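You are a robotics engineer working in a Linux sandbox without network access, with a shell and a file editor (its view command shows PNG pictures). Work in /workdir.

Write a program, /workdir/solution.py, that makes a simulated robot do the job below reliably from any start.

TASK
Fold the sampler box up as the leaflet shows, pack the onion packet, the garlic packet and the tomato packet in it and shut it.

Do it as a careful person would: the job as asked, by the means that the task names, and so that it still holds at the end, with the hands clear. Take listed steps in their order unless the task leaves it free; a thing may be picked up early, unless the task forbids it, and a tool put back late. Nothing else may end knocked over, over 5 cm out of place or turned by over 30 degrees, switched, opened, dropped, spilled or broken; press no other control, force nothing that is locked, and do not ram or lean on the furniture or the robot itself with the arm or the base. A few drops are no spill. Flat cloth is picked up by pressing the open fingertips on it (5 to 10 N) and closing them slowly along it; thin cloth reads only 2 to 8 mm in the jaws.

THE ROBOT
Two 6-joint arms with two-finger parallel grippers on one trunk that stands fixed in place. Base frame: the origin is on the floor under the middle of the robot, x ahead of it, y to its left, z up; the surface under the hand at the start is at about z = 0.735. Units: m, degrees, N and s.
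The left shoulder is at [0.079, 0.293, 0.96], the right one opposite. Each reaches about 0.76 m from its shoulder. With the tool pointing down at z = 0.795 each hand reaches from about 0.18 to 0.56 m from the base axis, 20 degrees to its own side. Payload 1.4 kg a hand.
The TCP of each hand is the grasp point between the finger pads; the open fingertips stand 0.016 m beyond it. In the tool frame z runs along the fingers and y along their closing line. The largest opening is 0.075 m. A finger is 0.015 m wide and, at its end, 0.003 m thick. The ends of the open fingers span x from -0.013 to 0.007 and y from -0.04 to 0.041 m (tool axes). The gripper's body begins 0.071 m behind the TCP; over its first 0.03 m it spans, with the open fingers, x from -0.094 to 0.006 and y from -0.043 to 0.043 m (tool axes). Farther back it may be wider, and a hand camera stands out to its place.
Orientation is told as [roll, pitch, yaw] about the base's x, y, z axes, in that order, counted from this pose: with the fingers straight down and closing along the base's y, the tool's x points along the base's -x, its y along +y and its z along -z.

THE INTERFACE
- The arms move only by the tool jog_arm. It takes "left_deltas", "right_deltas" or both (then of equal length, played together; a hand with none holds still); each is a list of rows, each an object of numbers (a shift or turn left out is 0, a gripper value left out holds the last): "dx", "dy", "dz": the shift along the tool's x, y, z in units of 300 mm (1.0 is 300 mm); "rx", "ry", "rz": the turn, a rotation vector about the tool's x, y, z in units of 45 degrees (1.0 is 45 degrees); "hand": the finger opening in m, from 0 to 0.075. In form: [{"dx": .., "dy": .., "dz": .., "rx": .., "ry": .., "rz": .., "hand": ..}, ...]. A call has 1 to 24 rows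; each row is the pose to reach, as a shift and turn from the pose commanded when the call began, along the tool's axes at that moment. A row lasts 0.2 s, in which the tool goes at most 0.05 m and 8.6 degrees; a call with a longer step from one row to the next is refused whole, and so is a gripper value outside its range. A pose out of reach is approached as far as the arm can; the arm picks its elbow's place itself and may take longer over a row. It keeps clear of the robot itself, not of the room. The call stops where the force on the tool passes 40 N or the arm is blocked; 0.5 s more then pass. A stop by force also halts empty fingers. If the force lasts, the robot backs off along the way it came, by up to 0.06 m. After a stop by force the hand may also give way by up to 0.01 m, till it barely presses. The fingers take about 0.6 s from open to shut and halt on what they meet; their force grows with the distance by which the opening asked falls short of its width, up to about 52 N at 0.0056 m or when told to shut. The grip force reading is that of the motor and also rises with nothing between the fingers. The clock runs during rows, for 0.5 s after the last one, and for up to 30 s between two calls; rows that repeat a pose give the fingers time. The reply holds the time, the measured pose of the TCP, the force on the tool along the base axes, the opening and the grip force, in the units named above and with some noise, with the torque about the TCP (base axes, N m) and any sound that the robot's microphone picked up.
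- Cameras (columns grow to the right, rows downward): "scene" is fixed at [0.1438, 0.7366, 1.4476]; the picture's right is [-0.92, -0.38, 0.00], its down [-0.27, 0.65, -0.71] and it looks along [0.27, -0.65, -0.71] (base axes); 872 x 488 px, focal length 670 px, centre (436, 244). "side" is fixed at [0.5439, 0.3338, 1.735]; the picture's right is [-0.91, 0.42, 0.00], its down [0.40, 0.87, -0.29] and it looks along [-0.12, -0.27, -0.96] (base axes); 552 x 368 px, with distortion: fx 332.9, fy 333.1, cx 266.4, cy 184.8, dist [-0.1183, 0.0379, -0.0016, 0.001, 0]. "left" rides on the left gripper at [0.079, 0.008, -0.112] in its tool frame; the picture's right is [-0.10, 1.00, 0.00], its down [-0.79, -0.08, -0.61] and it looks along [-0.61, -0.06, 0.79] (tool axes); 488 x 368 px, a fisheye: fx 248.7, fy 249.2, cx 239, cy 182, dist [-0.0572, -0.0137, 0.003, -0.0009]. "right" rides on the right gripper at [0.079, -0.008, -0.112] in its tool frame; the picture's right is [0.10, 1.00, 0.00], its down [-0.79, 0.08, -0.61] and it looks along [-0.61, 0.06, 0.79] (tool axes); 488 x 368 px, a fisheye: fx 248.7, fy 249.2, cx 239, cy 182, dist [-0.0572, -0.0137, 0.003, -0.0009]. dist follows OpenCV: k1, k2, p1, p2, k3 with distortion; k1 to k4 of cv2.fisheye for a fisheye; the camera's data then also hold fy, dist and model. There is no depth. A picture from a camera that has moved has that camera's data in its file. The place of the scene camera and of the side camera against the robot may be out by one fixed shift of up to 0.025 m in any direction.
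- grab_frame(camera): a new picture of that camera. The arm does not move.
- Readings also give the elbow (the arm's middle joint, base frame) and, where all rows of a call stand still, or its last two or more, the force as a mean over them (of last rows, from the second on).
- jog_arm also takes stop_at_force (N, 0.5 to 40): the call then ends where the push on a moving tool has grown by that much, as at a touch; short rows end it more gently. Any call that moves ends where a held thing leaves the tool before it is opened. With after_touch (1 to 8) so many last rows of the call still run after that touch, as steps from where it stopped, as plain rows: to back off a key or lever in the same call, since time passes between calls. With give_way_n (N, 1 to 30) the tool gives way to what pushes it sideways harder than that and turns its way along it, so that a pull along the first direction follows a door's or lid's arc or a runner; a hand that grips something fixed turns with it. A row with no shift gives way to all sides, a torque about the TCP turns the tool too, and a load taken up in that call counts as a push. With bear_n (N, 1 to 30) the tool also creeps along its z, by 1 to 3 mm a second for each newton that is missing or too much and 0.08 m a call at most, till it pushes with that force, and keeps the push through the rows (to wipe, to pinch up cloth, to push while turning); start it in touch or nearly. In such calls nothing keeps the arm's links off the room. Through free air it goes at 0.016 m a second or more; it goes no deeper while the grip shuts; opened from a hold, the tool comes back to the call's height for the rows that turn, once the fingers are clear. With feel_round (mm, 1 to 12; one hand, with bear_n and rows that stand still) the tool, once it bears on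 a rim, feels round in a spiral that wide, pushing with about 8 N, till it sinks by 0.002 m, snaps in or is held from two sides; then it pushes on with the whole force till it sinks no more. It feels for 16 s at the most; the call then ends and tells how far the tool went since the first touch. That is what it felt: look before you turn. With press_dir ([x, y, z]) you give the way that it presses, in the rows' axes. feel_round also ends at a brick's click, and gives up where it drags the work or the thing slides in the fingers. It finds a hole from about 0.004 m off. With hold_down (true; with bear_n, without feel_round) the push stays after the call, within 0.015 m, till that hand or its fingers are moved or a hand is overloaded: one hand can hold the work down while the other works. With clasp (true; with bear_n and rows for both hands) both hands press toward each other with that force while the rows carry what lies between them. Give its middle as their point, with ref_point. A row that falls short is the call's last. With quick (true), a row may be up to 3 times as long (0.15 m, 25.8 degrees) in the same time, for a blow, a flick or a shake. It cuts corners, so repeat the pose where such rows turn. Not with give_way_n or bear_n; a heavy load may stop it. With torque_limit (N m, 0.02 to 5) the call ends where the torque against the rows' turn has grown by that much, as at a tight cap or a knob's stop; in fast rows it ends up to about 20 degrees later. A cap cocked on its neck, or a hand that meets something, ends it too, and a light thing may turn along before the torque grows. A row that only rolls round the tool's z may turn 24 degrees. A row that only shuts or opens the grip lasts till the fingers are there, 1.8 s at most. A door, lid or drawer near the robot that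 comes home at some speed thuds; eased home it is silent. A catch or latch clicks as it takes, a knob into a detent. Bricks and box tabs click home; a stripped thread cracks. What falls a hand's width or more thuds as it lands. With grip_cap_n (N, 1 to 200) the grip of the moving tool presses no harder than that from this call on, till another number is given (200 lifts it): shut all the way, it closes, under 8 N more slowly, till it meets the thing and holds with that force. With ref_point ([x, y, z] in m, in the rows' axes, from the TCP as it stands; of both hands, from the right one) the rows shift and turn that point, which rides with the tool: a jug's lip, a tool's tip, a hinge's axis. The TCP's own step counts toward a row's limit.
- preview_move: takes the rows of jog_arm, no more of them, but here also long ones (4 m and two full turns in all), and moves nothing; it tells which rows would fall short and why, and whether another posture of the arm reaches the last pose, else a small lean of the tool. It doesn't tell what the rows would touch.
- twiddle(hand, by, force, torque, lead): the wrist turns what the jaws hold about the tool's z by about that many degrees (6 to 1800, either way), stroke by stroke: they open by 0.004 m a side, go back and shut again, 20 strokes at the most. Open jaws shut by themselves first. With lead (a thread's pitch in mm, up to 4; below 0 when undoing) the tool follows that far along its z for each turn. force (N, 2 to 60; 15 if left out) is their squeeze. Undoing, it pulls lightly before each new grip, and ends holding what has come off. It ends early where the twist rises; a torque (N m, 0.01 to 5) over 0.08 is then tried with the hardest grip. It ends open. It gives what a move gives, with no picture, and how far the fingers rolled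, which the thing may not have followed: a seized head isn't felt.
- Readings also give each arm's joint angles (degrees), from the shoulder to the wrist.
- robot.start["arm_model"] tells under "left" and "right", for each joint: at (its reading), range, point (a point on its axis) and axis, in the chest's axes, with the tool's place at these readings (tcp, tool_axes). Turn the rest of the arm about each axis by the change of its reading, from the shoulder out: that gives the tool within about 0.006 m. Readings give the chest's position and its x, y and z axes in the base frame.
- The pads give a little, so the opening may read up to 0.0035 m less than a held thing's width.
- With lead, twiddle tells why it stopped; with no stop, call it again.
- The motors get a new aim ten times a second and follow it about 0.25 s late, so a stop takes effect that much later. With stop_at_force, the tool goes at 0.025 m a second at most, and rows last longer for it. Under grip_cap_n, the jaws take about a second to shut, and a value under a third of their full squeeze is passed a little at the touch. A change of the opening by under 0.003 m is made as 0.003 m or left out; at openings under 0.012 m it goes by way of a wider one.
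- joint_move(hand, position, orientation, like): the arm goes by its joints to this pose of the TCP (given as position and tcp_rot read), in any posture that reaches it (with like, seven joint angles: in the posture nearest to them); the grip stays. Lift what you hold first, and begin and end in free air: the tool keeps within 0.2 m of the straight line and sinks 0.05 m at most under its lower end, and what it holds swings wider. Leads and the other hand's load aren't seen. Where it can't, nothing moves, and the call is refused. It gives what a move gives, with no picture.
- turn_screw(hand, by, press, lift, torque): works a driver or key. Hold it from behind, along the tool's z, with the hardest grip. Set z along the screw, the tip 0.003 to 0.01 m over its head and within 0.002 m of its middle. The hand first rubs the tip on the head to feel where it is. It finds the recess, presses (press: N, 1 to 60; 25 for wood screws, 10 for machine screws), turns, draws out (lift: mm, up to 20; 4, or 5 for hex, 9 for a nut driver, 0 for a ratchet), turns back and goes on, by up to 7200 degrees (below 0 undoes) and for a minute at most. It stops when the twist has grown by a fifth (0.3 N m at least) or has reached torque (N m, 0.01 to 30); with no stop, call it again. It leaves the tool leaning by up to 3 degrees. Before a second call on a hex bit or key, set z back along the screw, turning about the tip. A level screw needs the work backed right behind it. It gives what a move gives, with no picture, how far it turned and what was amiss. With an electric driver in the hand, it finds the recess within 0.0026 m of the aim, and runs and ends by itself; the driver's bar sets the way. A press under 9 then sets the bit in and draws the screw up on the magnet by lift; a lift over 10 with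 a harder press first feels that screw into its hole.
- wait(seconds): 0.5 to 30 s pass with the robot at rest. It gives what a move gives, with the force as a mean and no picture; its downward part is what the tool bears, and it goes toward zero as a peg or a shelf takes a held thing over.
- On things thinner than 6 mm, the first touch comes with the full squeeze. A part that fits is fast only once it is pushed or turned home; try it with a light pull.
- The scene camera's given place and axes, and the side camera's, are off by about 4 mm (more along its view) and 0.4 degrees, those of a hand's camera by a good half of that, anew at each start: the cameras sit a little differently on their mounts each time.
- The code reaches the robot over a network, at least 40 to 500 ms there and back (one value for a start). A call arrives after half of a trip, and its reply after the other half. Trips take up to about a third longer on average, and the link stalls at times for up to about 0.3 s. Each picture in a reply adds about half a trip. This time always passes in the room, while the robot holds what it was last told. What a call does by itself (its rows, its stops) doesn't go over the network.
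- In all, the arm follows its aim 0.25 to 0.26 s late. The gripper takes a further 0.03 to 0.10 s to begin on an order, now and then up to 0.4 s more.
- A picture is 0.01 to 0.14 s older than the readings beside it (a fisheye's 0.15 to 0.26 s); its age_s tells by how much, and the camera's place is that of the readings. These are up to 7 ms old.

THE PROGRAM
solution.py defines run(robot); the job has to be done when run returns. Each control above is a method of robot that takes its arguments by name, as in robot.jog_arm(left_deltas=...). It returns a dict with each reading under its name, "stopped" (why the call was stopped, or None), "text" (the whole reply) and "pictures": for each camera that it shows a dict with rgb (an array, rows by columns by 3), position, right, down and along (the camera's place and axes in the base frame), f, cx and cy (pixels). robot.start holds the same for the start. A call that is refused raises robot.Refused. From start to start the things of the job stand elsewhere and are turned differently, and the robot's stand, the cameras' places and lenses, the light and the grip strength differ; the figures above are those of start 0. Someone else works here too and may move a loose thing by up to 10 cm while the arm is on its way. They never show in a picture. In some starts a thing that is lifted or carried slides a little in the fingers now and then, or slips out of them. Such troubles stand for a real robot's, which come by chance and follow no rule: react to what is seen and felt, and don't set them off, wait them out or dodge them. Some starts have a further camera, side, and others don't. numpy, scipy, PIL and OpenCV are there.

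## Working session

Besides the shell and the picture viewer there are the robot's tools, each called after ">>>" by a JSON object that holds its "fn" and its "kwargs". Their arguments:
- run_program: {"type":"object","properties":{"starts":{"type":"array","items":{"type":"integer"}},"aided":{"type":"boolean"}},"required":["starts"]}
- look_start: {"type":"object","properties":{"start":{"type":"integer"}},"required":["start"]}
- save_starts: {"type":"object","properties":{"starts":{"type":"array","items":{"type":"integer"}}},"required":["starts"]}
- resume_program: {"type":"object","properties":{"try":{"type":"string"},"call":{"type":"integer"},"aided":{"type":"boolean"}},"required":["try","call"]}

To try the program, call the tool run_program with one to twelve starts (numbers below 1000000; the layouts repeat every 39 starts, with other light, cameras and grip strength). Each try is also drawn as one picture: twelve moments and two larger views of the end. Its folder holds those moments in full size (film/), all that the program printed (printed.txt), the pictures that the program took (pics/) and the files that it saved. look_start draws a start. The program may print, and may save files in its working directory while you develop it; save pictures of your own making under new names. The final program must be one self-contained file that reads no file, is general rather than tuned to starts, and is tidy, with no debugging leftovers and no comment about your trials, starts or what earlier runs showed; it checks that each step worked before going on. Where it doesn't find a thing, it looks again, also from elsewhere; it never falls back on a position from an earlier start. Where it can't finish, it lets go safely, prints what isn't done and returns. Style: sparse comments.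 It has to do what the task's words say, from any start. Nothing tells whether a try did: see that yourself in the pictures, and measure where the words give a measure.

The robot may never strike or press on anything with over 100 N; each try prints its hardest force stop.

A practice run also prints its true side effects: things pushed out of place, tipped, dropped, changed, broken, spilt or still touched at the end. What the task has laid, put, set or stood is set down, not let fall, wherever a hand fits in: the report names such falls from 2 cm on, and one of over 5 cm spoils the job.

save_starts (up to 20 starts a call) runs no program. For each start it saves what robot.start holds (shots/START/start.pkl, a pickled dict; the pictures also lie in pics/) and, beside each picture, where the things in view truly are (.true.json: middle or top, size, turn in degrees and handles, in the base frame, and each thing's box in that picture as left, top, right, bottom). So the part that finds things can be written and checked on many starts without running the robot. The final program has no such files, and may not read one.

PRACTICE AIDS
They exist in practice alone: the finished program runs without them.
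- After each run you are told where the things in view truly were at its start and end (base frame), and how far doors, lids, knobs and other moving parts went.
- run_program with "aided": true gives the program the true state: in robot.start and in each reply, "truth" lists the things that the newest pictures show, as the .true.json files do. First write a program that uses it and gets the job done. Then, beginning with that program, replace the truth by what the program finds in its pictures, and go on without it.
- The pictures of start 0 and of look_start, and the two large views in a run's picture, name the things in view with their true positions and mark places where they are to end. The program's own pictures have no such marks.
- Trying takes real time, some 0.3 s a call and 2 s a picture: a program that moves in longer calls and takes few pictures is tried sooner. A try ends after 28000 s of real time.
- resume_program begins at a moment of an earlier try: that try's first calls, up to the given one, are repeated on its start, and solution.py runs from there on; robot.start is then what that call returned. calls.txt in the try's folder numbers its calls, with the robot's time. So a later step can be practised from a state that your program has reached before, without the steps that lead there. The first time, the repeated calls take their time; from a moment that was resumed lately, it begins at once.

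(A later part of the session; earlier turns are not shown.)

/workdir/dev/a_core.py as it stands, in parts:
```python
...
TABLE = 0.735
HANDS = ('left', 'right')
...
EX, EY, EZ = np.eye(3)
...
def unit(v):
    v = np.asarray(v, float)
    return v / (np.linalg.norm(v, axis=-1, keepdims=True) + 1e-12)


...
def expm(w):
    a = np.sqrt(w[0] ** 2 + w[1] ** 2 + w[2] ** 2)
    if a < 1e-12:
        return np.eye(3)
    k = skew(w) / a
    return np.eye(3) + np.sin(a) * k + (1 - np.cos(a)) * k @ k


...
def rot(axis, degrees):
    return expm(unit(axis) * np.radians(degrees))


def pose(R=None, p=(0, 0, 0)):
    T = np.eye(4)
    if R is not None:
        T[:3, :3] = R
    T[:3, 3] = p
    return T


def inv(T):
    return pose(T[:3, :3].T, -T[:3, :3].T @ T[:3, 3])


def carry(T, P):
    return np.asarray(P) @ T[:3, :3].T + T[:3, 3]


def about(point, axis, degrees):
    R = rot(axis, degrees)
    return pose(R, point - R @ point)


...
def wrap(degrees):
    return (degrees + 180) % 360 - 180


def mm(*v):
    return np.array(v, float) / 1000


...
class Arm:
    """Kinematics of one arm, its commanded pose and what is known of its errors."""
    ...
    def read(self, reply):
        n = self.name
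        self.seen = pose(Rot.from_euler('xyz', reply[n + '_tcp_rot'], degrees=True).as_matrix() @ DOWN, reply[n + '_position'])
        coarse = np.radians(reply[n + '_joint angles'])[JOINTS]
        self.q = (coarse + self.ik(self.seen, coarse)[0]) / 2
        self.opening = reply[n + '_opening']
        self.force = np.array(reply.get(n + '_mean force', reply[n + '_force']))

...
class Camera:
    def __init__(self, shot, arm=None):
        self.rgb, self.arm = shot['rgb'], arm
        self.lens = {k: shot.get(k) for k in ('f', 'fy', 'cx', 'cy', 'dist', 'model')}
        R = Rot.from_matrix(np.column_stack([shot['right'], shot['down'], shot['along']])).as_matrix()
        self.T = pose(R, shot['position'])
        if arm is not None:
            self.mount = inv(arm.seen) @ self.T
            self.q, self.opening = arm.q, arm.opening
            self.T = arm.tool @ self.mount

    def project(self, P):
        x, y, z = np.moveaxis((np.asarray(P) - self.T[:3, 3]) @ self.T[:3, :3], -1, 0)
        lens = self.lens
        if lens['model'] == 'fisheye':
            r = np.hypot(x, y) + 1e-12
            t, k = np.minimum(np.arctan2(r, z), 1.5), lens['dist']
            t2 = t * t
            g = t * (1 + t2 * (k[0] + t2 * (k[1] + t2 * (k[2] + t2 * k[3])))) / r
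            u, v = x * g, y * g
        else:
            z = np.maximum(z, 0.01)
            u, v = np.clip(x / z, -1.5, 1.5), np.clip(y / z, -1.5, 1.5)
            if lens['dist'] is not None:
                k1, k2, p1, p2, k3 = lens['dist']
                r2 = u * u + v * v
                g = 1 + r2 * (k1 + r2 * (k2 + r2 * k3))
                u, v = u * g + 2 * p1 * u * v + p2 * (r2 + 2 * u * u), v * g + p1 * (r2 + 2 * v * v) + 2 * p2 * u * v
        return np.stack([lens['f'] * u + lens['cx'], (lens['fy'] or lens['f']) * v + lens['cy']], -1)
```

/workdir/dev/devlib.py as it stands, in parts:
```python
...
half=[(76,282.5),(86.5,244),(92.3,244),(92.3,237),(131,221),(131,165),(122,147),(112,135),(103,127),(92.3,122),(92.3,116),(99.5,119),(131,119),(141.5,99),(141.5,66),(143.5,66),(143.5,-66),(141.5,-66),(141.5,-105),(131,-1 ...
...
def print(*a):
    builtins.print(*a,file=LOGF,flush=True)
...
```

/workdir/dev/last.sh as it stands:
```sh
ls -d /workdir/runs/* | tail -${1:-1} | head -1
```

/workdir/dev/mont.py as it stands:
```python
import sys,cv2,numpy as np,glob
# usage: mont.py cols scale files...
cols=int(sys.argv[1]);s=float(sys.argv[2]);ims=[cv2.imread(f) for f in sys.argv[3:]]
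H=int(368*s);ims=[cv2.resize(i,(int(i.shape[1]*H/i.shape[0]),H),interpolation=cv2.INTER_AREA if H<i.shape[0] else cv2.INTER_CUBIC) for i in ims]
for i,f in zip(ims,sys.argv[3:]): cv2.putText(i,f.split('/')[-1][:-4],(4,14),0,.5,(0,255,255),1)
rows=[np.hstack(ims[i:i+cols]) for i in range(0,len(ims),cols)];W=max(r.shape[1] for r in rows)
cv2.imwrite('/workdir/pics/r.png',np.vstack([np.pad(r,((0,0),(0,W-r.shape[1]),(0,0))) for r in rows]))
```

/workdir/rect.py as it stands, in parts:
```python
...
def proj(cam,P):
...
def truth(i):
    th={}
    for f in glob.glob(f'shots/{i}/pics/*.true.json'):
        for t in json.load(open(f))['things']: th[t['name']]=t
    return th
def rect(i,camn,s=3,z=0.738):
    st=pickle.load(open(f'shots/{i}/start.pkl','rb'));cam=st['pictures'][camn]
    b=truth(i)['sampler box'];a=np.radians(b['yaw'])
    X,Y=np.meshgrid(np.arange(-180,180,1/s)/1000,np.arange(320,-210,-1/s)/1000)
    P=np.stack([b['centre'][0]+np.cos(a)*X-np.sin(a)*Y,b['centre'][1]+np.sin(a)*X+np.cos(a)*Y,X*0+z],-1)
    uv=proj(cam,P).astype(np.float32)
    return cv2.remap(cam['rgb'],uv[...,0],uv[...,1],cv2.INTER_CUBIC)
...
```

>>> {"fn": "run_program", "kwargs": {"starts": [4], "aided": true}}

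```text
start 4: the program ran to its end; ended at 187 s after 44 calls; force stops 0; side effects: sampler is still touched; picture: runs/011_start4/film.png
truly, at the start (base frame, m): sampler box middle [0.376, 0.166, 0.736], turned -103.0 degrees; onion packet middle [0.359, -0.12, 0.751], turned -35.0 degrees; sampler box inside top [0.378, 0.166, 0.738], turned -103.0 degrees; garlic packet middle [0.433, -0.167, 0.751], turned -32.0 degrees; tomato packet middle [0.508, -0.213, 0.751], turned -29.0 degrees; sampler box right front ear middle [0.257, 0.07, 0.736], turned to -0.0 degrees (shut 90.0, open 0.0); sampler box right side middle [0.349, 0.049, 0.736], turned to 0.0 degrees (shut 90.0, open 0.0); sampler box front wall middle [0.286, 0.187, 0.736], turned to -0.0 degrees (shut 90.0, open 0.0); packet tray middle [0.433, -0.167, 0.74], turned -122.0 degrees; sampler box wall top middle [0.259, 0.193, 0.736], turned to -0.0 degrees (shut 90.0, open 0.0); sampler box inner wall middle [0.234, 0.199, 0.736], turned to -0.0 degrees (shut 90.0, open 0.0); sampler box right back ear middle [0.439, 0.029, 0.736], turned to 0.0 degrees (shut 90.0, open 0.0); sampler box back wall middle [0.467, 0.146, 0.736], turned to -0.0 degrees (shut 90.0, open 0.0); sampler box left front ear middle [0.31, 0.304, 0.736], turned to -0.0 degrees (shut 90.0, open 0.0); sampler box left side middle [0.403, 0.284, 0.736], turned to 0.0 degrees (shut 90.0, open 0.0); sampler box left back ear middle [0.493, 0.263, 0.736], turned to 0.0 degrees (shut 90.0, open 0.0)
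truly, at the end (base frame, m): sampler box middle [0.376, 0.166, 0.736], turned -103.0 degrees; onion packet middle [0.359, -0.12, 0.751], turned -35.0 degrees; sampler box inside top [0.378, 0.166, 0.738], turned -103.0 degrees; garlic packet middle [0.433, -0.167, 0.751], turned -32.0 degrees; tomato packet middle [0.508, -0.213, 0.751], turned -29.0 degrees; sampler box left side middle [0.397, 0.259, 0.76], turned to 94.6 degrees (shut 90.0, open 0.0); sampler box right side middle [0.349, 0.049, 0.737], turned to 0.1 degrees (shut 90.0, open 0.0); sampler box left back ear middle [0.484, 0.257, 0.761], turned to -41.9 degrees (shut 90.0, open 0.0); sampler box left front ear middle [0.316, 0.297, 0.762], turned to -41.9 degrees (shut 90.0, open 0.0); sampler box back wall middle [0.467, 0.146, 0.736], turned to 0.1 degrees (shut 90.0, open 0.0); sampler box front wall middle [0.286, 0.187, 0.737], turned to 0.0 degrees (shut 90.0, open 0.0); sampler box right back ear middle [0.439, 0.029, 0.737], turned to 0.1 degrees (shut 90.0, open 0.0); sampler box right front ear middle [0.257, 0.07, 0.737], turned to 0.0 degrees (shut 90.0, open 0.0); sampler box wall top middle [0.259, 0.193, 0.737], turned to -0.0 degrees (shut 90.0, open 0.0); sampler box inner wall middle [0.234, 0.199, 0.737], turned to -0.0 degrees (shut 90.0, open 0.0); sampler box left lid wing middle [0.579, 0.233, 0.737], turned to -0.0 degrees (shut 90.0, open 0.0)
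truly, parts that move: sampler box right front ear turns from 90 (shut) to 0 (open) degrees: -0 at the start, -0 to -0 on the way, 0 at the end; sampler box right side turns from 90 (shut) to 0 (open) degrees: 0 at the start, 0 to 0.1 on the way, 0.1 at the end; sampler box front wall turns from 90 (shut) to 0 (open) degrees: -0 at the start, -0 to -0 on the way, 0 at the end; sampler box wall top turns from 90 (shut) to 0 (open) degrees: -0 at the start, -0 to -0 on the way, -0 at the end; sampler box inner wall turns from 90 (shut) to 0 (open) degrees: -0 at the start, -0 to -0 on the way, -0 at the end; sampler box right back ear turns from 90 (shut) to 0 (open) degrees: 0 at the start, 0 to 0.1 on the way, 0.1 at the end; sampler box back wall turns from 90 (shut) to 0 (open) degrees: -0 at the start, -0 to 0.1 on the way, 0.1 at the end; sampler box left front ear turns from 90 (shut) to 0 (open) degrees: -0 at the start, -76.3 to -0 on the way, -41.9 at the end
```

```bash
cd /workdir/dev; cat $(./last.sh)/log.txt | sed 's/ R F.*//'; python3 mont.py 3 1.0 $(ls $(./last.sh)/pics/*.png | tail -3)
```

```text
touch  | 376,166,736,-103,0 L F-6,-1,0 e2,1,0
hold22  | 376,166,736,-103,0 L F-5,0,1 e1,1,0
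in 10  | 376,166,736,-103,0 L F8,8,0 e-2,-4,-1
36 LS27 | 376,166,736,-103,0 L F0,10,-3 e-1,-1,-7
off LS8 | 376,166,736,-103,0 L F1,-1,2 e0,-2,-1
under LS18 | 376,166,736,-103,0 L F5,5,-4 e-1,6,-4
100 0 LS78 | 376,166,736,-103,0 L F6,6,-1 e1,9,-3
back LS38 | 376,166,736,-103,0 L F-6,-3,2 e2,2,-1
100 0 LS88 | 376,166,736,-103,0 L F6,6,-1 e-1,5,-2
back LS44 | 376,166,736,-103,0 L F-7,-2,2 e2,0,1
100 0 LS93 | 376,166,736,-103,0 L F7,6,-1 e-2,2,-1
back LS48 | 376,166,736,-103,0 L F-6,-2,1 e2,2,-1
100 LS93 | 376,166,736,-103,0 L F7,5,-1 e-1,2,-1
100 10 LS94 | 376,166,736,-103,0 L F6,5,-1 e-1,1,-1
back LS55 | 376,166,736,-103,0 L F-5,-3,1 e2,1,0
100 LS97 | 376,166,736,-103,0 L F6,5,-2 e-4,0,-2
100 30 LS99 | 376,166,736,-103,0 L F5,4,-2 e-4,-1,-2
back LS58 | 376,166,736,-103,0 L F-6,-2,2 e3,2,1
130 0 LS126 | 376,166,736,-103,0 L F3,4,1 e-4,2,-1
back LS66 | 376,166,736,-103,0 L F-6,-3,1 e2,-1,1
130 0 LS128 | 376,166,736,-103,0 L F4,4,1 e-2,0,-1
back LS70 | 376,166,736,-103,0 L F-7,-2,2 e2,-1,1
160 0 LB-12 LF-12 LS141 | 376,166,736,-103,0 L F1,5,11 e-1,4,7
back LB-1 LF-1 LS79 | 376,166,736,-103,0 L F-5,-2,2 e2,0,1
180 0 LB-24 LF-24 LS145 | 376,166,736,-103,0 L F0,3,17 e0,4,17
back LB-10 LF-10 LS83 | 376,166,736,-103,0 L F-6,-2,2 e2,0,0
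195 LB-42 LF-42 LS151 | 376,166,736,-103,0 L F-2,1,20 e0,2,23
195 5 LB-76 LF-76 LS160 | 376,166,736,-103,0 L F-1,1,17 e0,1,18
back LB-42 LF-42 LS95 | 376,166,736,-103,0 L F-6,-2,1 e2,0,0
later LB-42 LF-42 LS95 | 376,166,736,-103,0 L F-5,-2,2 e4,2,-1
```

View /workdir/pics/r.png

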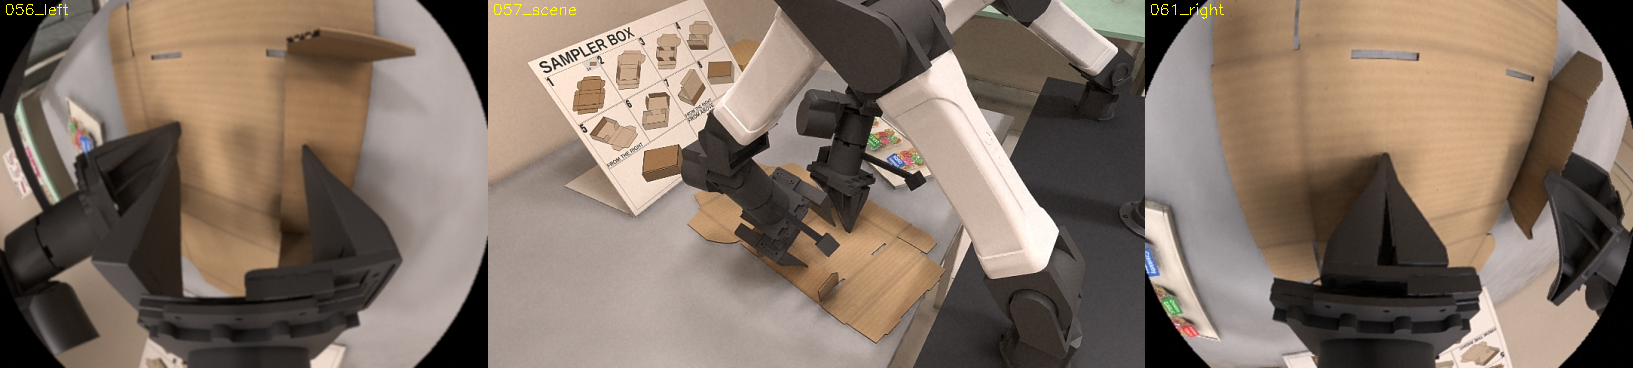

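```bash
cd /workdir; cat > dev/top.py <<'E'
import sys;sys.path.insert(0,'/workdir')
from rect import *
ims=[]
for i in range(39):
    st=pickle.load(open(f'shots/{i}/start.pkl','rb'));cam=st['pictures']['side']
    Y,X=np.meshgrid(np.arange(.65,-.6,-.005),np.arange(1.0,0,-.005))
    uv=proj(cam,np.stack([X,Y,X*0+.735],-1)).astype(np.float32)
    im=cv2.remap(cam['rgb'],uv[...,0],uv[...,1],cv2.INTER_LINEAR);im=(255*(im/255.)**.7).astype(np.uint8)
    for y in (.3,-.3): cv2.circle(im,(int((.65-y)/.005),int(.94/.005)),3,(255,0,0),-1)
    cv2.circle(im,(int(.95/.005),int(.94/.005)),int(.56/.005),(255,255,0),1)
    cv2.circle(im,(int(.35/.005),int(.94/.005)),int(.56/.005),(0,255,255),1)
    cv2.putText(im,str(i),(2,14),0,.5,(255,0,0),2);ims.append(im)
ims+=[ims[0]*0]*3
cv2.imwrite('pics/r.png',np.vstack([np.hstack(ims[i:i+7]) for i in range(0,42,7)])[...,::-1])
E
python3 dev/top.py
```

```text
(no output)
```

View /workdir/pics/r.png

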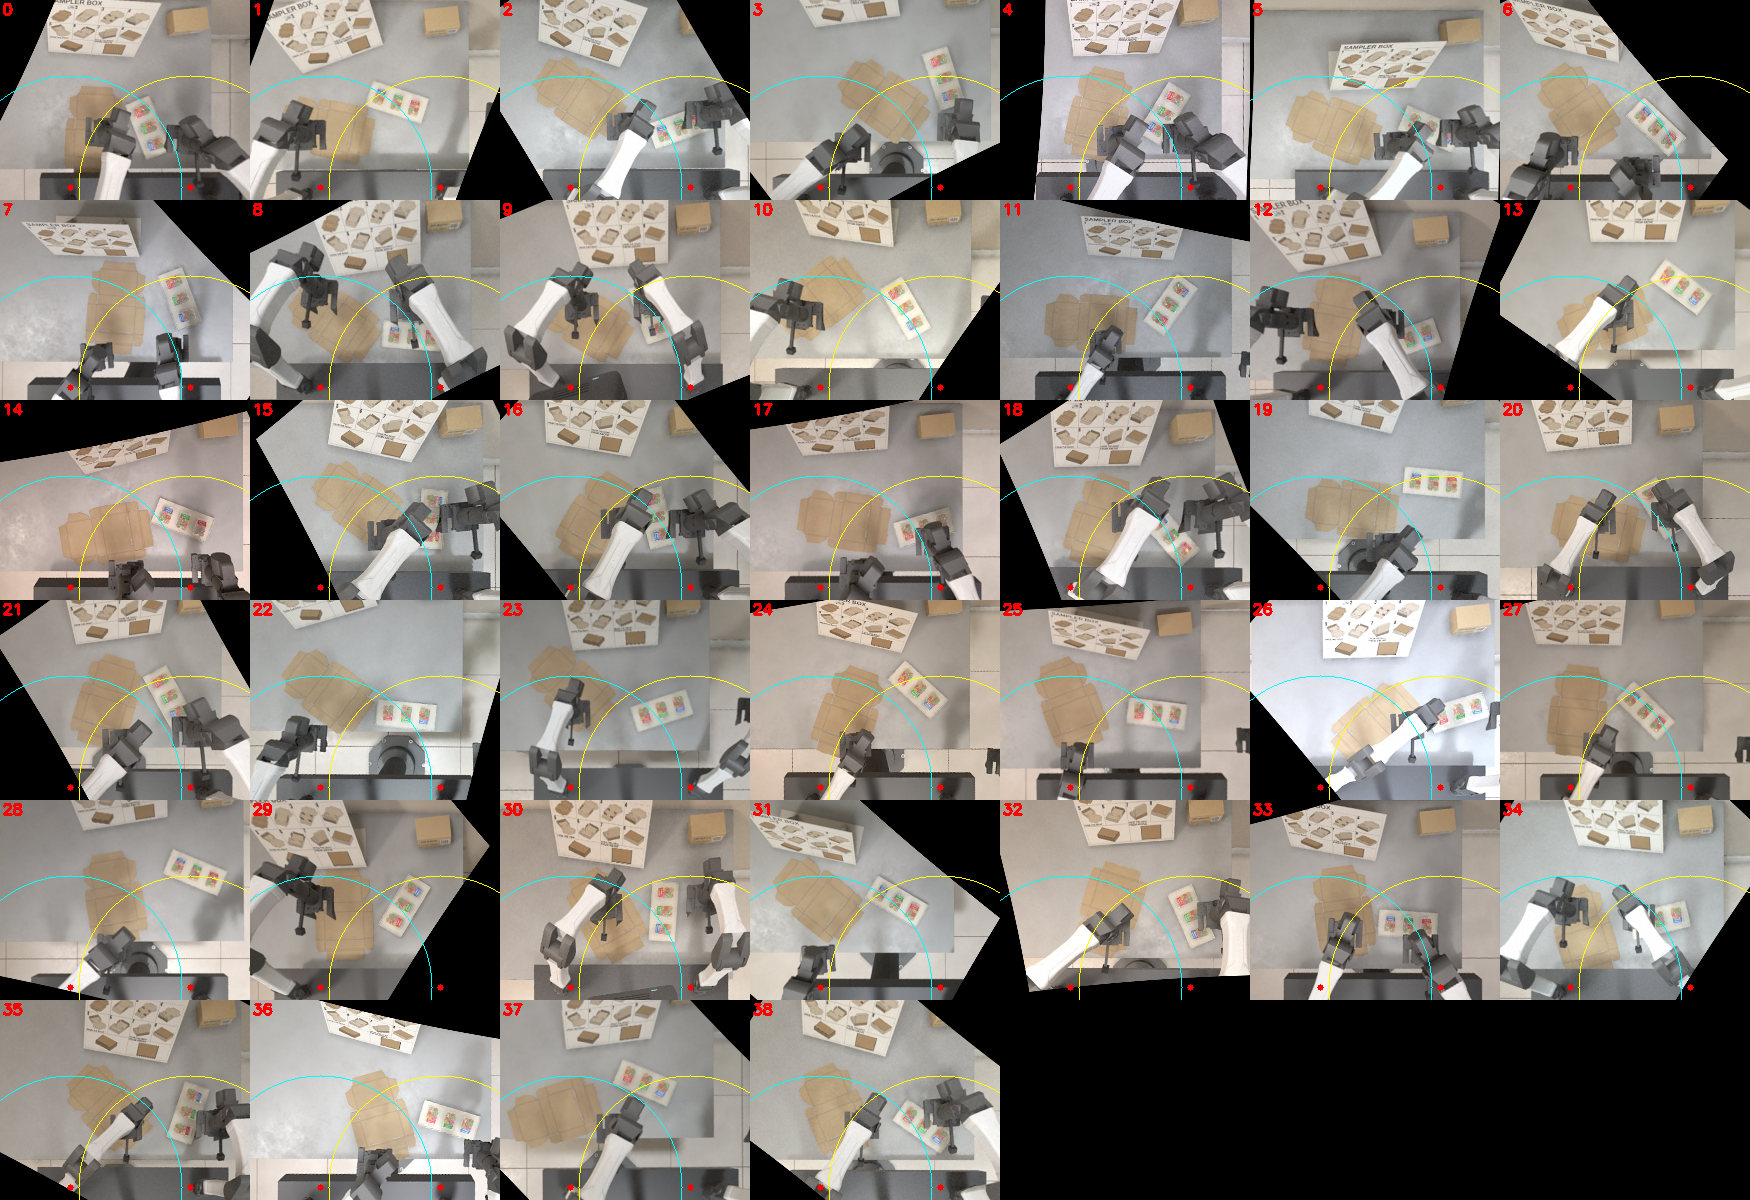

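```bash
cd /workdir/dev; cat > b_box.py <<'E'


# ---------------------------------------------------------------- the box

HALF = 0.0015
SIDES = {'left': -1, 'right': 1}


class Panel:
    """A convex piece of the blank. Box axes: x to its right side, y to its lid, origin in the floor's middle."""

    def __init__(self, outline, parent=None, hinge=(0, 0), out=(0, 1)):
        V = np.array(outline, float) / 1000
        if np.sum(V[:, 0] * np.roll(V[:, 1], -1) - V[:, 1] * np.roll(V[:, 0], -1)) < 0:
            V = V[::-1]
        self.V = np.c_[V, np.zeros(len(V))]
        self.normals = np.cross(unit(np.roll(self.V, -1, 0) - self.V), EZ)
        self.bounds = (self.normals * self.V).sum(1)
        self.parent, self.hinge, self.out = parent, mm(*hinge, 0), np.array([*out, 0.0])
        self.axis = np.cross(self.out, EZ)
        self.depth = ((self.V - self.hinge) @ self.out).max()
        points, normals = [], []
        for a, b, n in zip(self.V, np.roll(self.V, -1, 0), self.normals):
            count = int(np.linalg.norm(b - a) / 0.005)
            points += [a + (b - a) * (k + 0.5) / count for k in range(count)]
            normals += [n] * count
        self.rim, self.rim_normals = np.array(points), np.array(normals)
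        grid = np.mgrid[-0.15:0.15:0.012, -0.18:0.29:0.012, 0:1].reshape(3, -1).T
        self.cloud = np.vstack([self.V, self.rim, grid[self.outside(grid) < -0.004]])

    def outside(self, P):
        return (P @ self.normals.T - self.bounds).max(-1)


def both(half):
    return half + [(-x, y) for x, y in half[::-1]]


def blank():
    panels = {
        'floor': Panel(both([(96.5, -69), (96.5, 69)])),
        'front wall': Panel(both([(96.5, -116), (96.5, -69)]), 'floor', (0, -69), (0, -1)),
        'wall top': Panel(both([(94, -123), (94, -116)]), 'front wall', (0, -116), (0, -1)),
        'inner wall': Panel(both([(91, -168), (93.5, -123)]), 'wall top', (0, -123), (0, -1)),
        'back wall': Panel(both([(96.5, 69), (96.5, 116)]), 'floor', (0, 69)),
        'lid': Panel(both([(92.3, 116), (92.3, 244)]), 'back wall', (0, 116)),
        'lid flap': Panel(both([(86.5, 244), (76, 282.5)]), 'lid', (0, 244)),
    }
    for side, s in SIDES.items():
        def add(name, outline, parent, hinge, out):
            panels[side + name] = Panel([(s * x, y) for x, y in outline], parent, (s * hinge[0], hinge[1]), (s * out[0], out[1]))
        add(' side', [(96.5, -65.7), (143.5, -65.7), (143.5, 65.7), (96.5, 65.7)], 'floor', (96.5, 0), (1, 0))
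        add(' front ear', [(99.5, -65.7), (141.5, -65.7), (141.5, -105), (131, -125), (99.5, -125)], side + ' side', (120, -65.7), (0, -1))
        add(' back ear', [(99.5, 65.7), (141.5, 65.7), (141.5, 99), (131, 119), (99.5, 119)], side + ' side', (120, 65.7), (0, 1))
        add(' lid wing', [(92.3, 237), (131, 221), (131, 165), (122, 147), (112, 135), (103, 127), (92.3, 122)], 'lid', (92.3, 190), (1, 0))
    return panels


PANELS = blank()
NAMES = list(PANELS)
RIM = np.vstack([p.rim for p in PANELS.values()])
RIM_NORMALS = np.vstack([p.rim_normals for p in PANELS.values()])
RIM_OWNER = np.concatenate([[i] * len(p.rim) for i, p in enumerate(PANELS.values())])
TABS = (np.abs(np.abs(RIM[:, 0]) - 0.0525) < 0.018) & (RIM[:, 1] < -0.1679)
RIM[TABS, 1] -= 0.003


def lineage(name):
    return [] if name is None else [name] + lineage(PANELS[name].parent)


MOVED_BY = {n: np.array([n in lineage(m) for m in NAMES]) for n in NAMES}


class Box:
    """Where the box lies and how far each crease is bent, in degrees."""

    def __init__(self, T, angles=None):
        self.T, self.angles = T, dict(angles or dict.fromkeys(NAMES[1:], 0.0))
        self.frames = {'floor': T}
        for name in NAMES[1:]:
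            p = PANELS[name]
            self.frames[name] = self.frames[p.parent] @ about(p.hinge, p.axis, self.angles[name])
        self.stack = np.array([self.frames[n] for n in NAMES])

    @staticmethod
    def lying(x, y, yaw, angles=None):
        return Box(pose(rot(EZ, yaw), (x, y, TABLE + HALF)), angles)

    @property
    def place(self):
        return np.array([*self.T[:2, 3], np.degrees(np.arctan2(self.T[1, 0], self.T[0, 0]))])

    def bent(self, changes):
        return Box(self.T, {**self.angles, **changes})

    def crease(self, name):
        """Axes at a crease, fixed to the parent: x along it, y out over the unbent panel, z up from it."""
        p = PANELS[name]
        return self.frames[p.parent] @ pose(np.column_stack([p.axis, p.out, EZ]), p.hinge)

    def cloud(self, names=NAMES):
        return np.vstack([carry(self.frames[n], PANELS[n].cloud) for n in names])

    def cast(self, eye, P):
        """How far beyond each point the ray from the eye meets each panel, inf for a miss."""
        rays = P - eye
        length = np.linalg.norm(rays, axis=1)
        hits = np.full((len(NAMES), len(P)), np.inf)
        for i, name in enumerate(NAMES):
            F = self.frames[name]
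            o, d = (eye - F[:3, 3]) @ F[:3, :3], rays @ F[:3, :3]
            s = -o[2] / np.where(np.abs(d[:, 2]) < 1e-9, 1e-9, d[:, 2])
            met = (s > 0) & (PANELS[name].outside(o + s[:, None] * d) < 0.0005)
            hits[i, met] = ((s - 1) * length)[met]
        return hits


# ---------------------------------------------------------------- seeing the box

class Edges:
    """The edges of the box that a camera should see, and what its picture has across them."""

    def __init__(self, cam, box, only=None):
        pick = np.ones(len(RIM), bool) if only is None else only[RIM_OWNER]
        owner, eye = RIM_OWNER[pick], cam.T[:3, 3]
        F = box.stack[owner]
        P = np.einsum('nij,nj->ni', F[:, :3, :3], RIM[pick]) + F[:, :3, 3]
        out, face = np.einsum('nij,nj->ni', F[:, :3, :3], RIM_NORMALS[pick]), F[:, :3, 2]
        along = np.cross(face, out)
        across = unit(np.cross(along, P - eye))
        across *= np.sign((across * out).sum(1))[:, None]
        P = P + face * (HALF * np.sign((across * face).sum(1)))[:, None]
        far = np.linalg.norm(P - eye, axis=1)
        u = cam.project(P)
        t = cam.project(P + along * 1e-3) - u
        n = unit(t[:, ::-1] * [1, -1])
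        n *= np.sign(((cam.project(P + across * 1e-3) - u) * n).sum(1))[:, None]
        own = np.arange(len(NAMES))[:, None] == owner
        front = np.where(own, np.inf, box.cast(eye, P)).min(0)
        step = np.maximum(far * 3.5 / cam.lens['f'], 0.004)
        behind = np.where(own, np.inf, box.cast(eye, P + across * step[:, None])).min(0)
        level = (box.stack[:, :3, 2] @ face.T)[np.where(own, np.inf, box.cast(eye, P + across * step[:, None])).argmin(0), np.arange(len(P))]
        free = np.isinf(behind) & ~(front < 0.002) | np.isinf(behind) & (front > -0.004)
        stepped = (front > -0.004) & (behind > 0.012) & ((P[:, 2] - box.T[2, 3] > 0.008) | (level < 0.9))
        keep = (free | stepped) & cam.inside(u) & (np.linalg.norm(t, axis=1) > 0.2 * cam.lens['f'] * 1e-3 / far)
        self.cam, self.P, self.u, self.n = cam, P[keep], u[keep], n[keep]
        self.owner, self.free = owner[keep], np.isinf(behind)[keep]

    def search(self, reach):
        """For each edge point the offset in pixels of the best edge within reach, its strength, and if it is in view."""
        s = np.arange(-reach - 1.5, reach + 1.6, 0.5)
        at = self.u[:, None] + s[None, :, None] * self.n[:, None]
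        warm, light = (map_coordinates(layer, [at[..., 1], at[..., 0]], order=1) for layer in self.cam.layers())
        clear = np.minimum(light[:, :-6], light[:, 6:]) > self.cam.dark
        colour = (warm[:, 1:-5] - warm[:, 5:-1]) / 0.2
        shade = np.abs(light[:, 2:-4] - light[:, 4:-2]) / 0.1 * (np.minimum(warm[:, :-6], warm[:, 6:]) > self.cam.neutral + 0.25)
        response = np.where(self.free[:, None], colour, shade) * clear
        best = (response * (1 - 0.3 * (s[3:-3] / (reach + 1)) ** 2)).argmax(1)
        rows, k = np.arange(len(best)), np.clip(best, 1, response.shape[1] - 2)
        a, b, c = response[rows, k - 1], response[rows, k], response[rows, k + 1]
        fine = np.clip(0.5 * (a - c) / np.minimum(a - 2 * b + c, -1e-6), -1, 1)
        return s[3:-3][k] + 0.5 * fine, response[rows, best], clear[:, clear.shape[1] // 2]

    def rates(self):
        """Pixels across each edge per metre of motion of its point."""
        return np.stack([((self.cam.project(self.P + e * 1e-4) - self.u) * self.n).sum(1) / 1e-4 for e in np.eye(3)], 1)


def support(cams, box, only=None, reach=1.5):
    """Evidence for a state of the box: edges found where they should be, less those missing in plain view."""
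    found = seen = 0
    for cam in cams:
        edges = Edges(cam, box, only)
        if len(edges.u):
            _, strength, clear = edges.search(reach)
            weight = np.where(edges.free, 1, 0.6) * clear
            found, seen = found + (weight * np.clip(strength, 0, 1)).sum(), seen + weight.sum()
    return found, seen


def fit(cams, box, loose=(), reaches=(8, 5, 3, 2), slide=0.02, sway=(0.003, 0.012)):
    """Refine the box's place and the loose creases. Each camera is moved too, by about `sway` (m, rad)."""
    loose = list(loose)
    n, m = 3 + len(loose), len(cams)
    prior = 1 / np.array([slide, slide, slide * 6] + [0.2] * len(loose) + ([sway[0]] * 3 + [sway[1]] * 3) * m) ** 2
    total, counts = np.zeros(len(prior)), [0] * m
    for reach in reaches:
        rows, offsets, weights, source = [], [], [], []
        for i, cam in enumerate(cams):
            edges = Edges(cam, box)
            if not len(edges.u):
                continue
            offset, strength, _ = edges.search(reach)
            g, A = edges.rates(), np.zeros((len(offset), len(prior)))
            A[:, :2], A[:, 2] = g[:, :2], (g * np.cross(EZ, edges.P - box.T[:3, 3])).sum(1)
            for k, name in enumerate(loose):
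                C = box.crease(name)
                A[:, 3 + k] = (g * np.cross(C[:3, 0], edges.P - C[:3, 3])).sum(1) * MOVED_BY[name][edges.owner]
            A[:, n + 6 * i:n + 6 * i + 6] = -np.c_[g, np.cross(edges.P - cam.pivot(), g)]
            rows.append(A)
            offsets.append(offset)
            weights.append((strength > 0.5) * np.where(edges.free, 1, 0.25))
            source.append(np.full(len(offset), i))
        if not rows:
            break
        A, y, w0, source = np.vstack(rows), np.concatenate(offsets), np.concatenate(weights), np.concatenate(source)
        w = w0
        for scale in np.geomspace(reach, max(0.7, reach / 5), 6):
            x = np.linalg.solve(A.T @ (A * w[:, None]) + np.diag(prior), A.T @ (w * y) - prior * total)
            w = w0 / (1 + ((y - A @ x) / scale) ** 2) ** 2
        total += x
        counts = [int(((w > 0.3 * w0) & (w0 > 0) & (source == i)).sum()) for i in range(m)]
        angles = {**box.angles, **{name: box.angles[name] + np.degrees(x[3 + k]) for k, name in enumerate(loose)}}
        box = Box.lying(*(box.place + [x[0], x[1], np.degrees(x[2])]), angles)
        for i, cam in enumerate(cams):
            d, p = x[n + 6 * i:n + 6 * i + 6], cam.pivot()
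            cam.T = pose(expm(d[3:]), p + d[:3] - expm(d[3:]) @ p) @ cam.T
    return box, counts


def sweep(cams, box, name, low, high, step=2.5):
    """The angle of one crease that the pictures bear out best, and the evidence for it."""
    scores = []
    for angle in np.arange(low, high + 0.1, step):
        found, seen = support(cams, box.bent({name: angle}), MOVED_BY[name], 2)
        scores.append((found - 0.45 * seen, angle))
    score, angle = max(scores)
    return float(angle), score


class Plan:
    """The table top as seen from above, 4 mm to the cell."""
    CELL, X0, Y0 = 0.004, -0.05, -0.75
    X, Y = np.meshgrid(X0 + CELL * np.arange(260), Y0 + CELL * np.arange(400), indexing='ij')

    @classmethod
    def view(cls, cam, height=HALF):
        u = cam.project(np.stack([cls.X, cls.Y, np.full_like(cls.X, TABLE + height)], -1)).astype(np.float32)
        warm, light = (cv2.remap(layer, u[..., 0], u[..., 1], cv2.INTER_LINEAR) for layer in cam.layers())
        return warm - cam.neutral, cam.inside(u) & (light > cam.dark)

    @classmethod
    def cells(cls, P):
        return (np.asarray(P)[..., :2] - [cls.X0, cls.Y0]) / cls.CELL


def locate(cams, box, yaws, radius):
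    """Coarse search for the card's outline within a radius of where the box is thought to be."""
    maps = []
    for cam in cams:
        warm, valid = Plan.view(cam)
        maps.append(np.pad(np.clip((warm - 0.33) / 0.12, -1, 1) * valid, 90).astype(np.float32))
    near = np.hypot(Plan.X - box.T[0, 3], Plan.Y - box.T[1, 3]) < radius
    best = (-np.inf, box)
    for yaw in yaws:
        turned, score = Box.lying(*box.place[:2], yaw, box.angles), 0
        for cam, brown in zip(cams, maps):
            eye, shape = cam.T[:3, 3], np.zeros((181, 181), np.uint8)
            for name in NAMES:
                V = carry(turned.frames[name], PANELS[name].V)
                V = eye + (V - eye) * ((eye[2] - TABLE) / np.maximum(eye[2] - V[:, 2], 0.03))[:, None]
                cv2.fillConvexPoly(shape, np.int32(((V - turned.T[:3, 3])[:, 1::-1] / Plan.CELL + 90) * 16), 1, shift=4)
            ring = cv2.dilate(shape, np.ones((11, 11), np.uint8)) - shape
            score = score + cv2.matchTemplate(brown, shape.astype(np.float32) - 1.5 * ring.astype(np.float32), cv2.TM_CCORR) / shape.sum()
        i = np.unravel_index(np.where(near, score, -9).argmax(), near.shape)
        if score[i] > best[0]:
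            best = (score[i], Box.lying(Plan.X[i], Plan.Y[i], yaw, box.angles))
    return best[1], best[0]
E
python3 - <<'E'
s=open('b_box.py').read()
a=s.index("        behind = np.where(own");b=s.index("        self.cam, self.P")
s=s[:a]+'''        behind = np.where(own, np.inf, box.cast(eye, P + across * step[:, None])).min(0)
        stepped = (behind > 0.012) & (P[:, 2] > TABLE + 0.01)
        keep = (front > -0.004) & (np.isinf(behind) | stepped) & cam.inside(u)
        keep &= np.linalg.norm(t, axis=1) > 0.2 * cam.lens['f'] * 1e-3 / far
'''+s[b:]
open('b_box.py','w').write(s)
s=open('a_core.py').read()
s=s.replace('''            self.T = arm.tool @ self.mount

''','''            self.T = arm.tool @ self.mount
        self.filtered = None

    def pivot(self):
        return self.T[:3, 3] if self.arm is None else (self.T @ inv(self.mount))[:3, 3]

    def inside(self, u):
        height, width = self.rgb.shape[:2]
        ok = (u[..., 0] > 4) & (u[..., 0] < width - 5) & (u[..., 1] > 4) & (u[..., 1] < height - 5)
        if self.lens['model'] == 'fisheye':
            ok &= np.hypot(u[..., 0] - self.lens['cx'], u[..., 1] - self.lens['cy']) < 0.93 * self.lens['f']
        return ok

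    def layers(self):
        """Log pictures of red over blue and of brightness; also finds the table's tint and what counts as dark."""
        if self.filtered is None:
            logs = np.log(cv2.GaussianBlur(self.rgb.astype(np.float32), (0, 0), 0.7) + 4)
            self.filtered = warm, light = logs[..., 0] - logs[..., 2], logs.mean(-1)
            u = self.project(np.mgrid[0.3:0.75:0.01, -0.35:0.6:0.01, TABLE:TABLE + 0.5].reshape(3, -1).T)
            col, row = u[self.inside(u)].astype(int).T
            if len(col) < 50:
                row, col = np.mgrid[50:300:10, 100:400:10].reshape(2, -1)
            self.dark = np.percentile(light[row, col], 75) - 0.95
            self.neutral = np.percentile(warm[row, col][light[row, col] > self.dark + 0.3], 15) + 0.02
        return self.filtered

''')
open('a_core.py','w').write(s)
E
cat > off.py <<'E'
import sys,os,glob,json,pickle,time
sys.path.insert(0,'/workdir')
for _f in sorted(glob.glob('/workdir/dev/[a-g]_*.py')): exec(compile(open(_f).read(),_f,'exec'))
from rect import truth
np.set_printoptions(precision=1,suppress=True,linewidth=180)
def start(i): return pickle.load(open(f'/workdir/shots/{i}/start.pkl','rb'))
def draw(cam,box,s=1.5):
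    im=cv2.resize(cam.rgb,None,fx=s,fy=s);e=Edges(cam,box);o,st,cl=e.search(1.5)
    for u,f,x in zip(e.u,e.free,st): cv2.circle(im,tuple(((u+.5)*s).astype(int)),1,((0,255,0) if f else (0,200,255)) if x>.5 else (255,0,0),-1)
    return im
def sheet(ims,cols,name='/workdir/pics/r.png'):
    H=min(i.shape[0] for i in ims);ims=[cv2.resize(i,(i.shape[1]*H//i.shape[0],H),interpolation=cv2.INTER_AREA) for i in ims]
    rows=[np.hstack(ims[i:i+cols]) for i in range(0,len(ims),cols)];W=max(r.shape[1] for r in rows)
    cv2.imwrite(name,np.vstack([np.pad(r,((0,0),(0,W-r.shape[1]),(0,0))) for r in rows])[...,::-1])
def loadpic(f):
    d=json.load(open(f[:-4]+'.json'));d['rgb']=cv2.imread(f)[...,::-1].copy();return d
E
cat > t1.py <<'E'
from off import *
for i in range(39):
    st=start(i);arms={h:Arm(h,st) for h in HANDS};t=time.time()
    cams=[Camera(st['pictures'][c],arms.get(c)) for c in ('scene','left','right')]
    b,s=locate(cams,Box.lying(.4,.1,0),range(-180,180,6),.6);t1=time.time()-t
    b2,n=fit(cams[1:],b,reaches=(20,12,8,5,3,2),sway=(.005,.03))
    tb=truth(i)['sampler box'];e=lambda b:np.r_[(b.place[:2]-tb['centre'][:2])*1000,wrap(b.place[2]-tb['yaw'])].round()
    print(i,round(s,2),e(b),e(b2),n,np.array([c.neutral for c in cams]).round(2).tolist().__repr__()[:0],round(t1,1),end=' | ' if i%2==0 else '\n')
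E
python3 t1.py
```

```text
Traceback (most recent call last):
  File "/workdir/dev/t1.py", line 7, in <module>
    tb=truth(i)['sampler box'];e=lambda b:np.r_[(b.place[:2]-tb['centre'][:2])*1000,wrap(b.place[2]-tb['yaw'])].round()
       ~~~~~~~~^^^^^^^^^^^^^^^
KeyError: 'sampler box'
```

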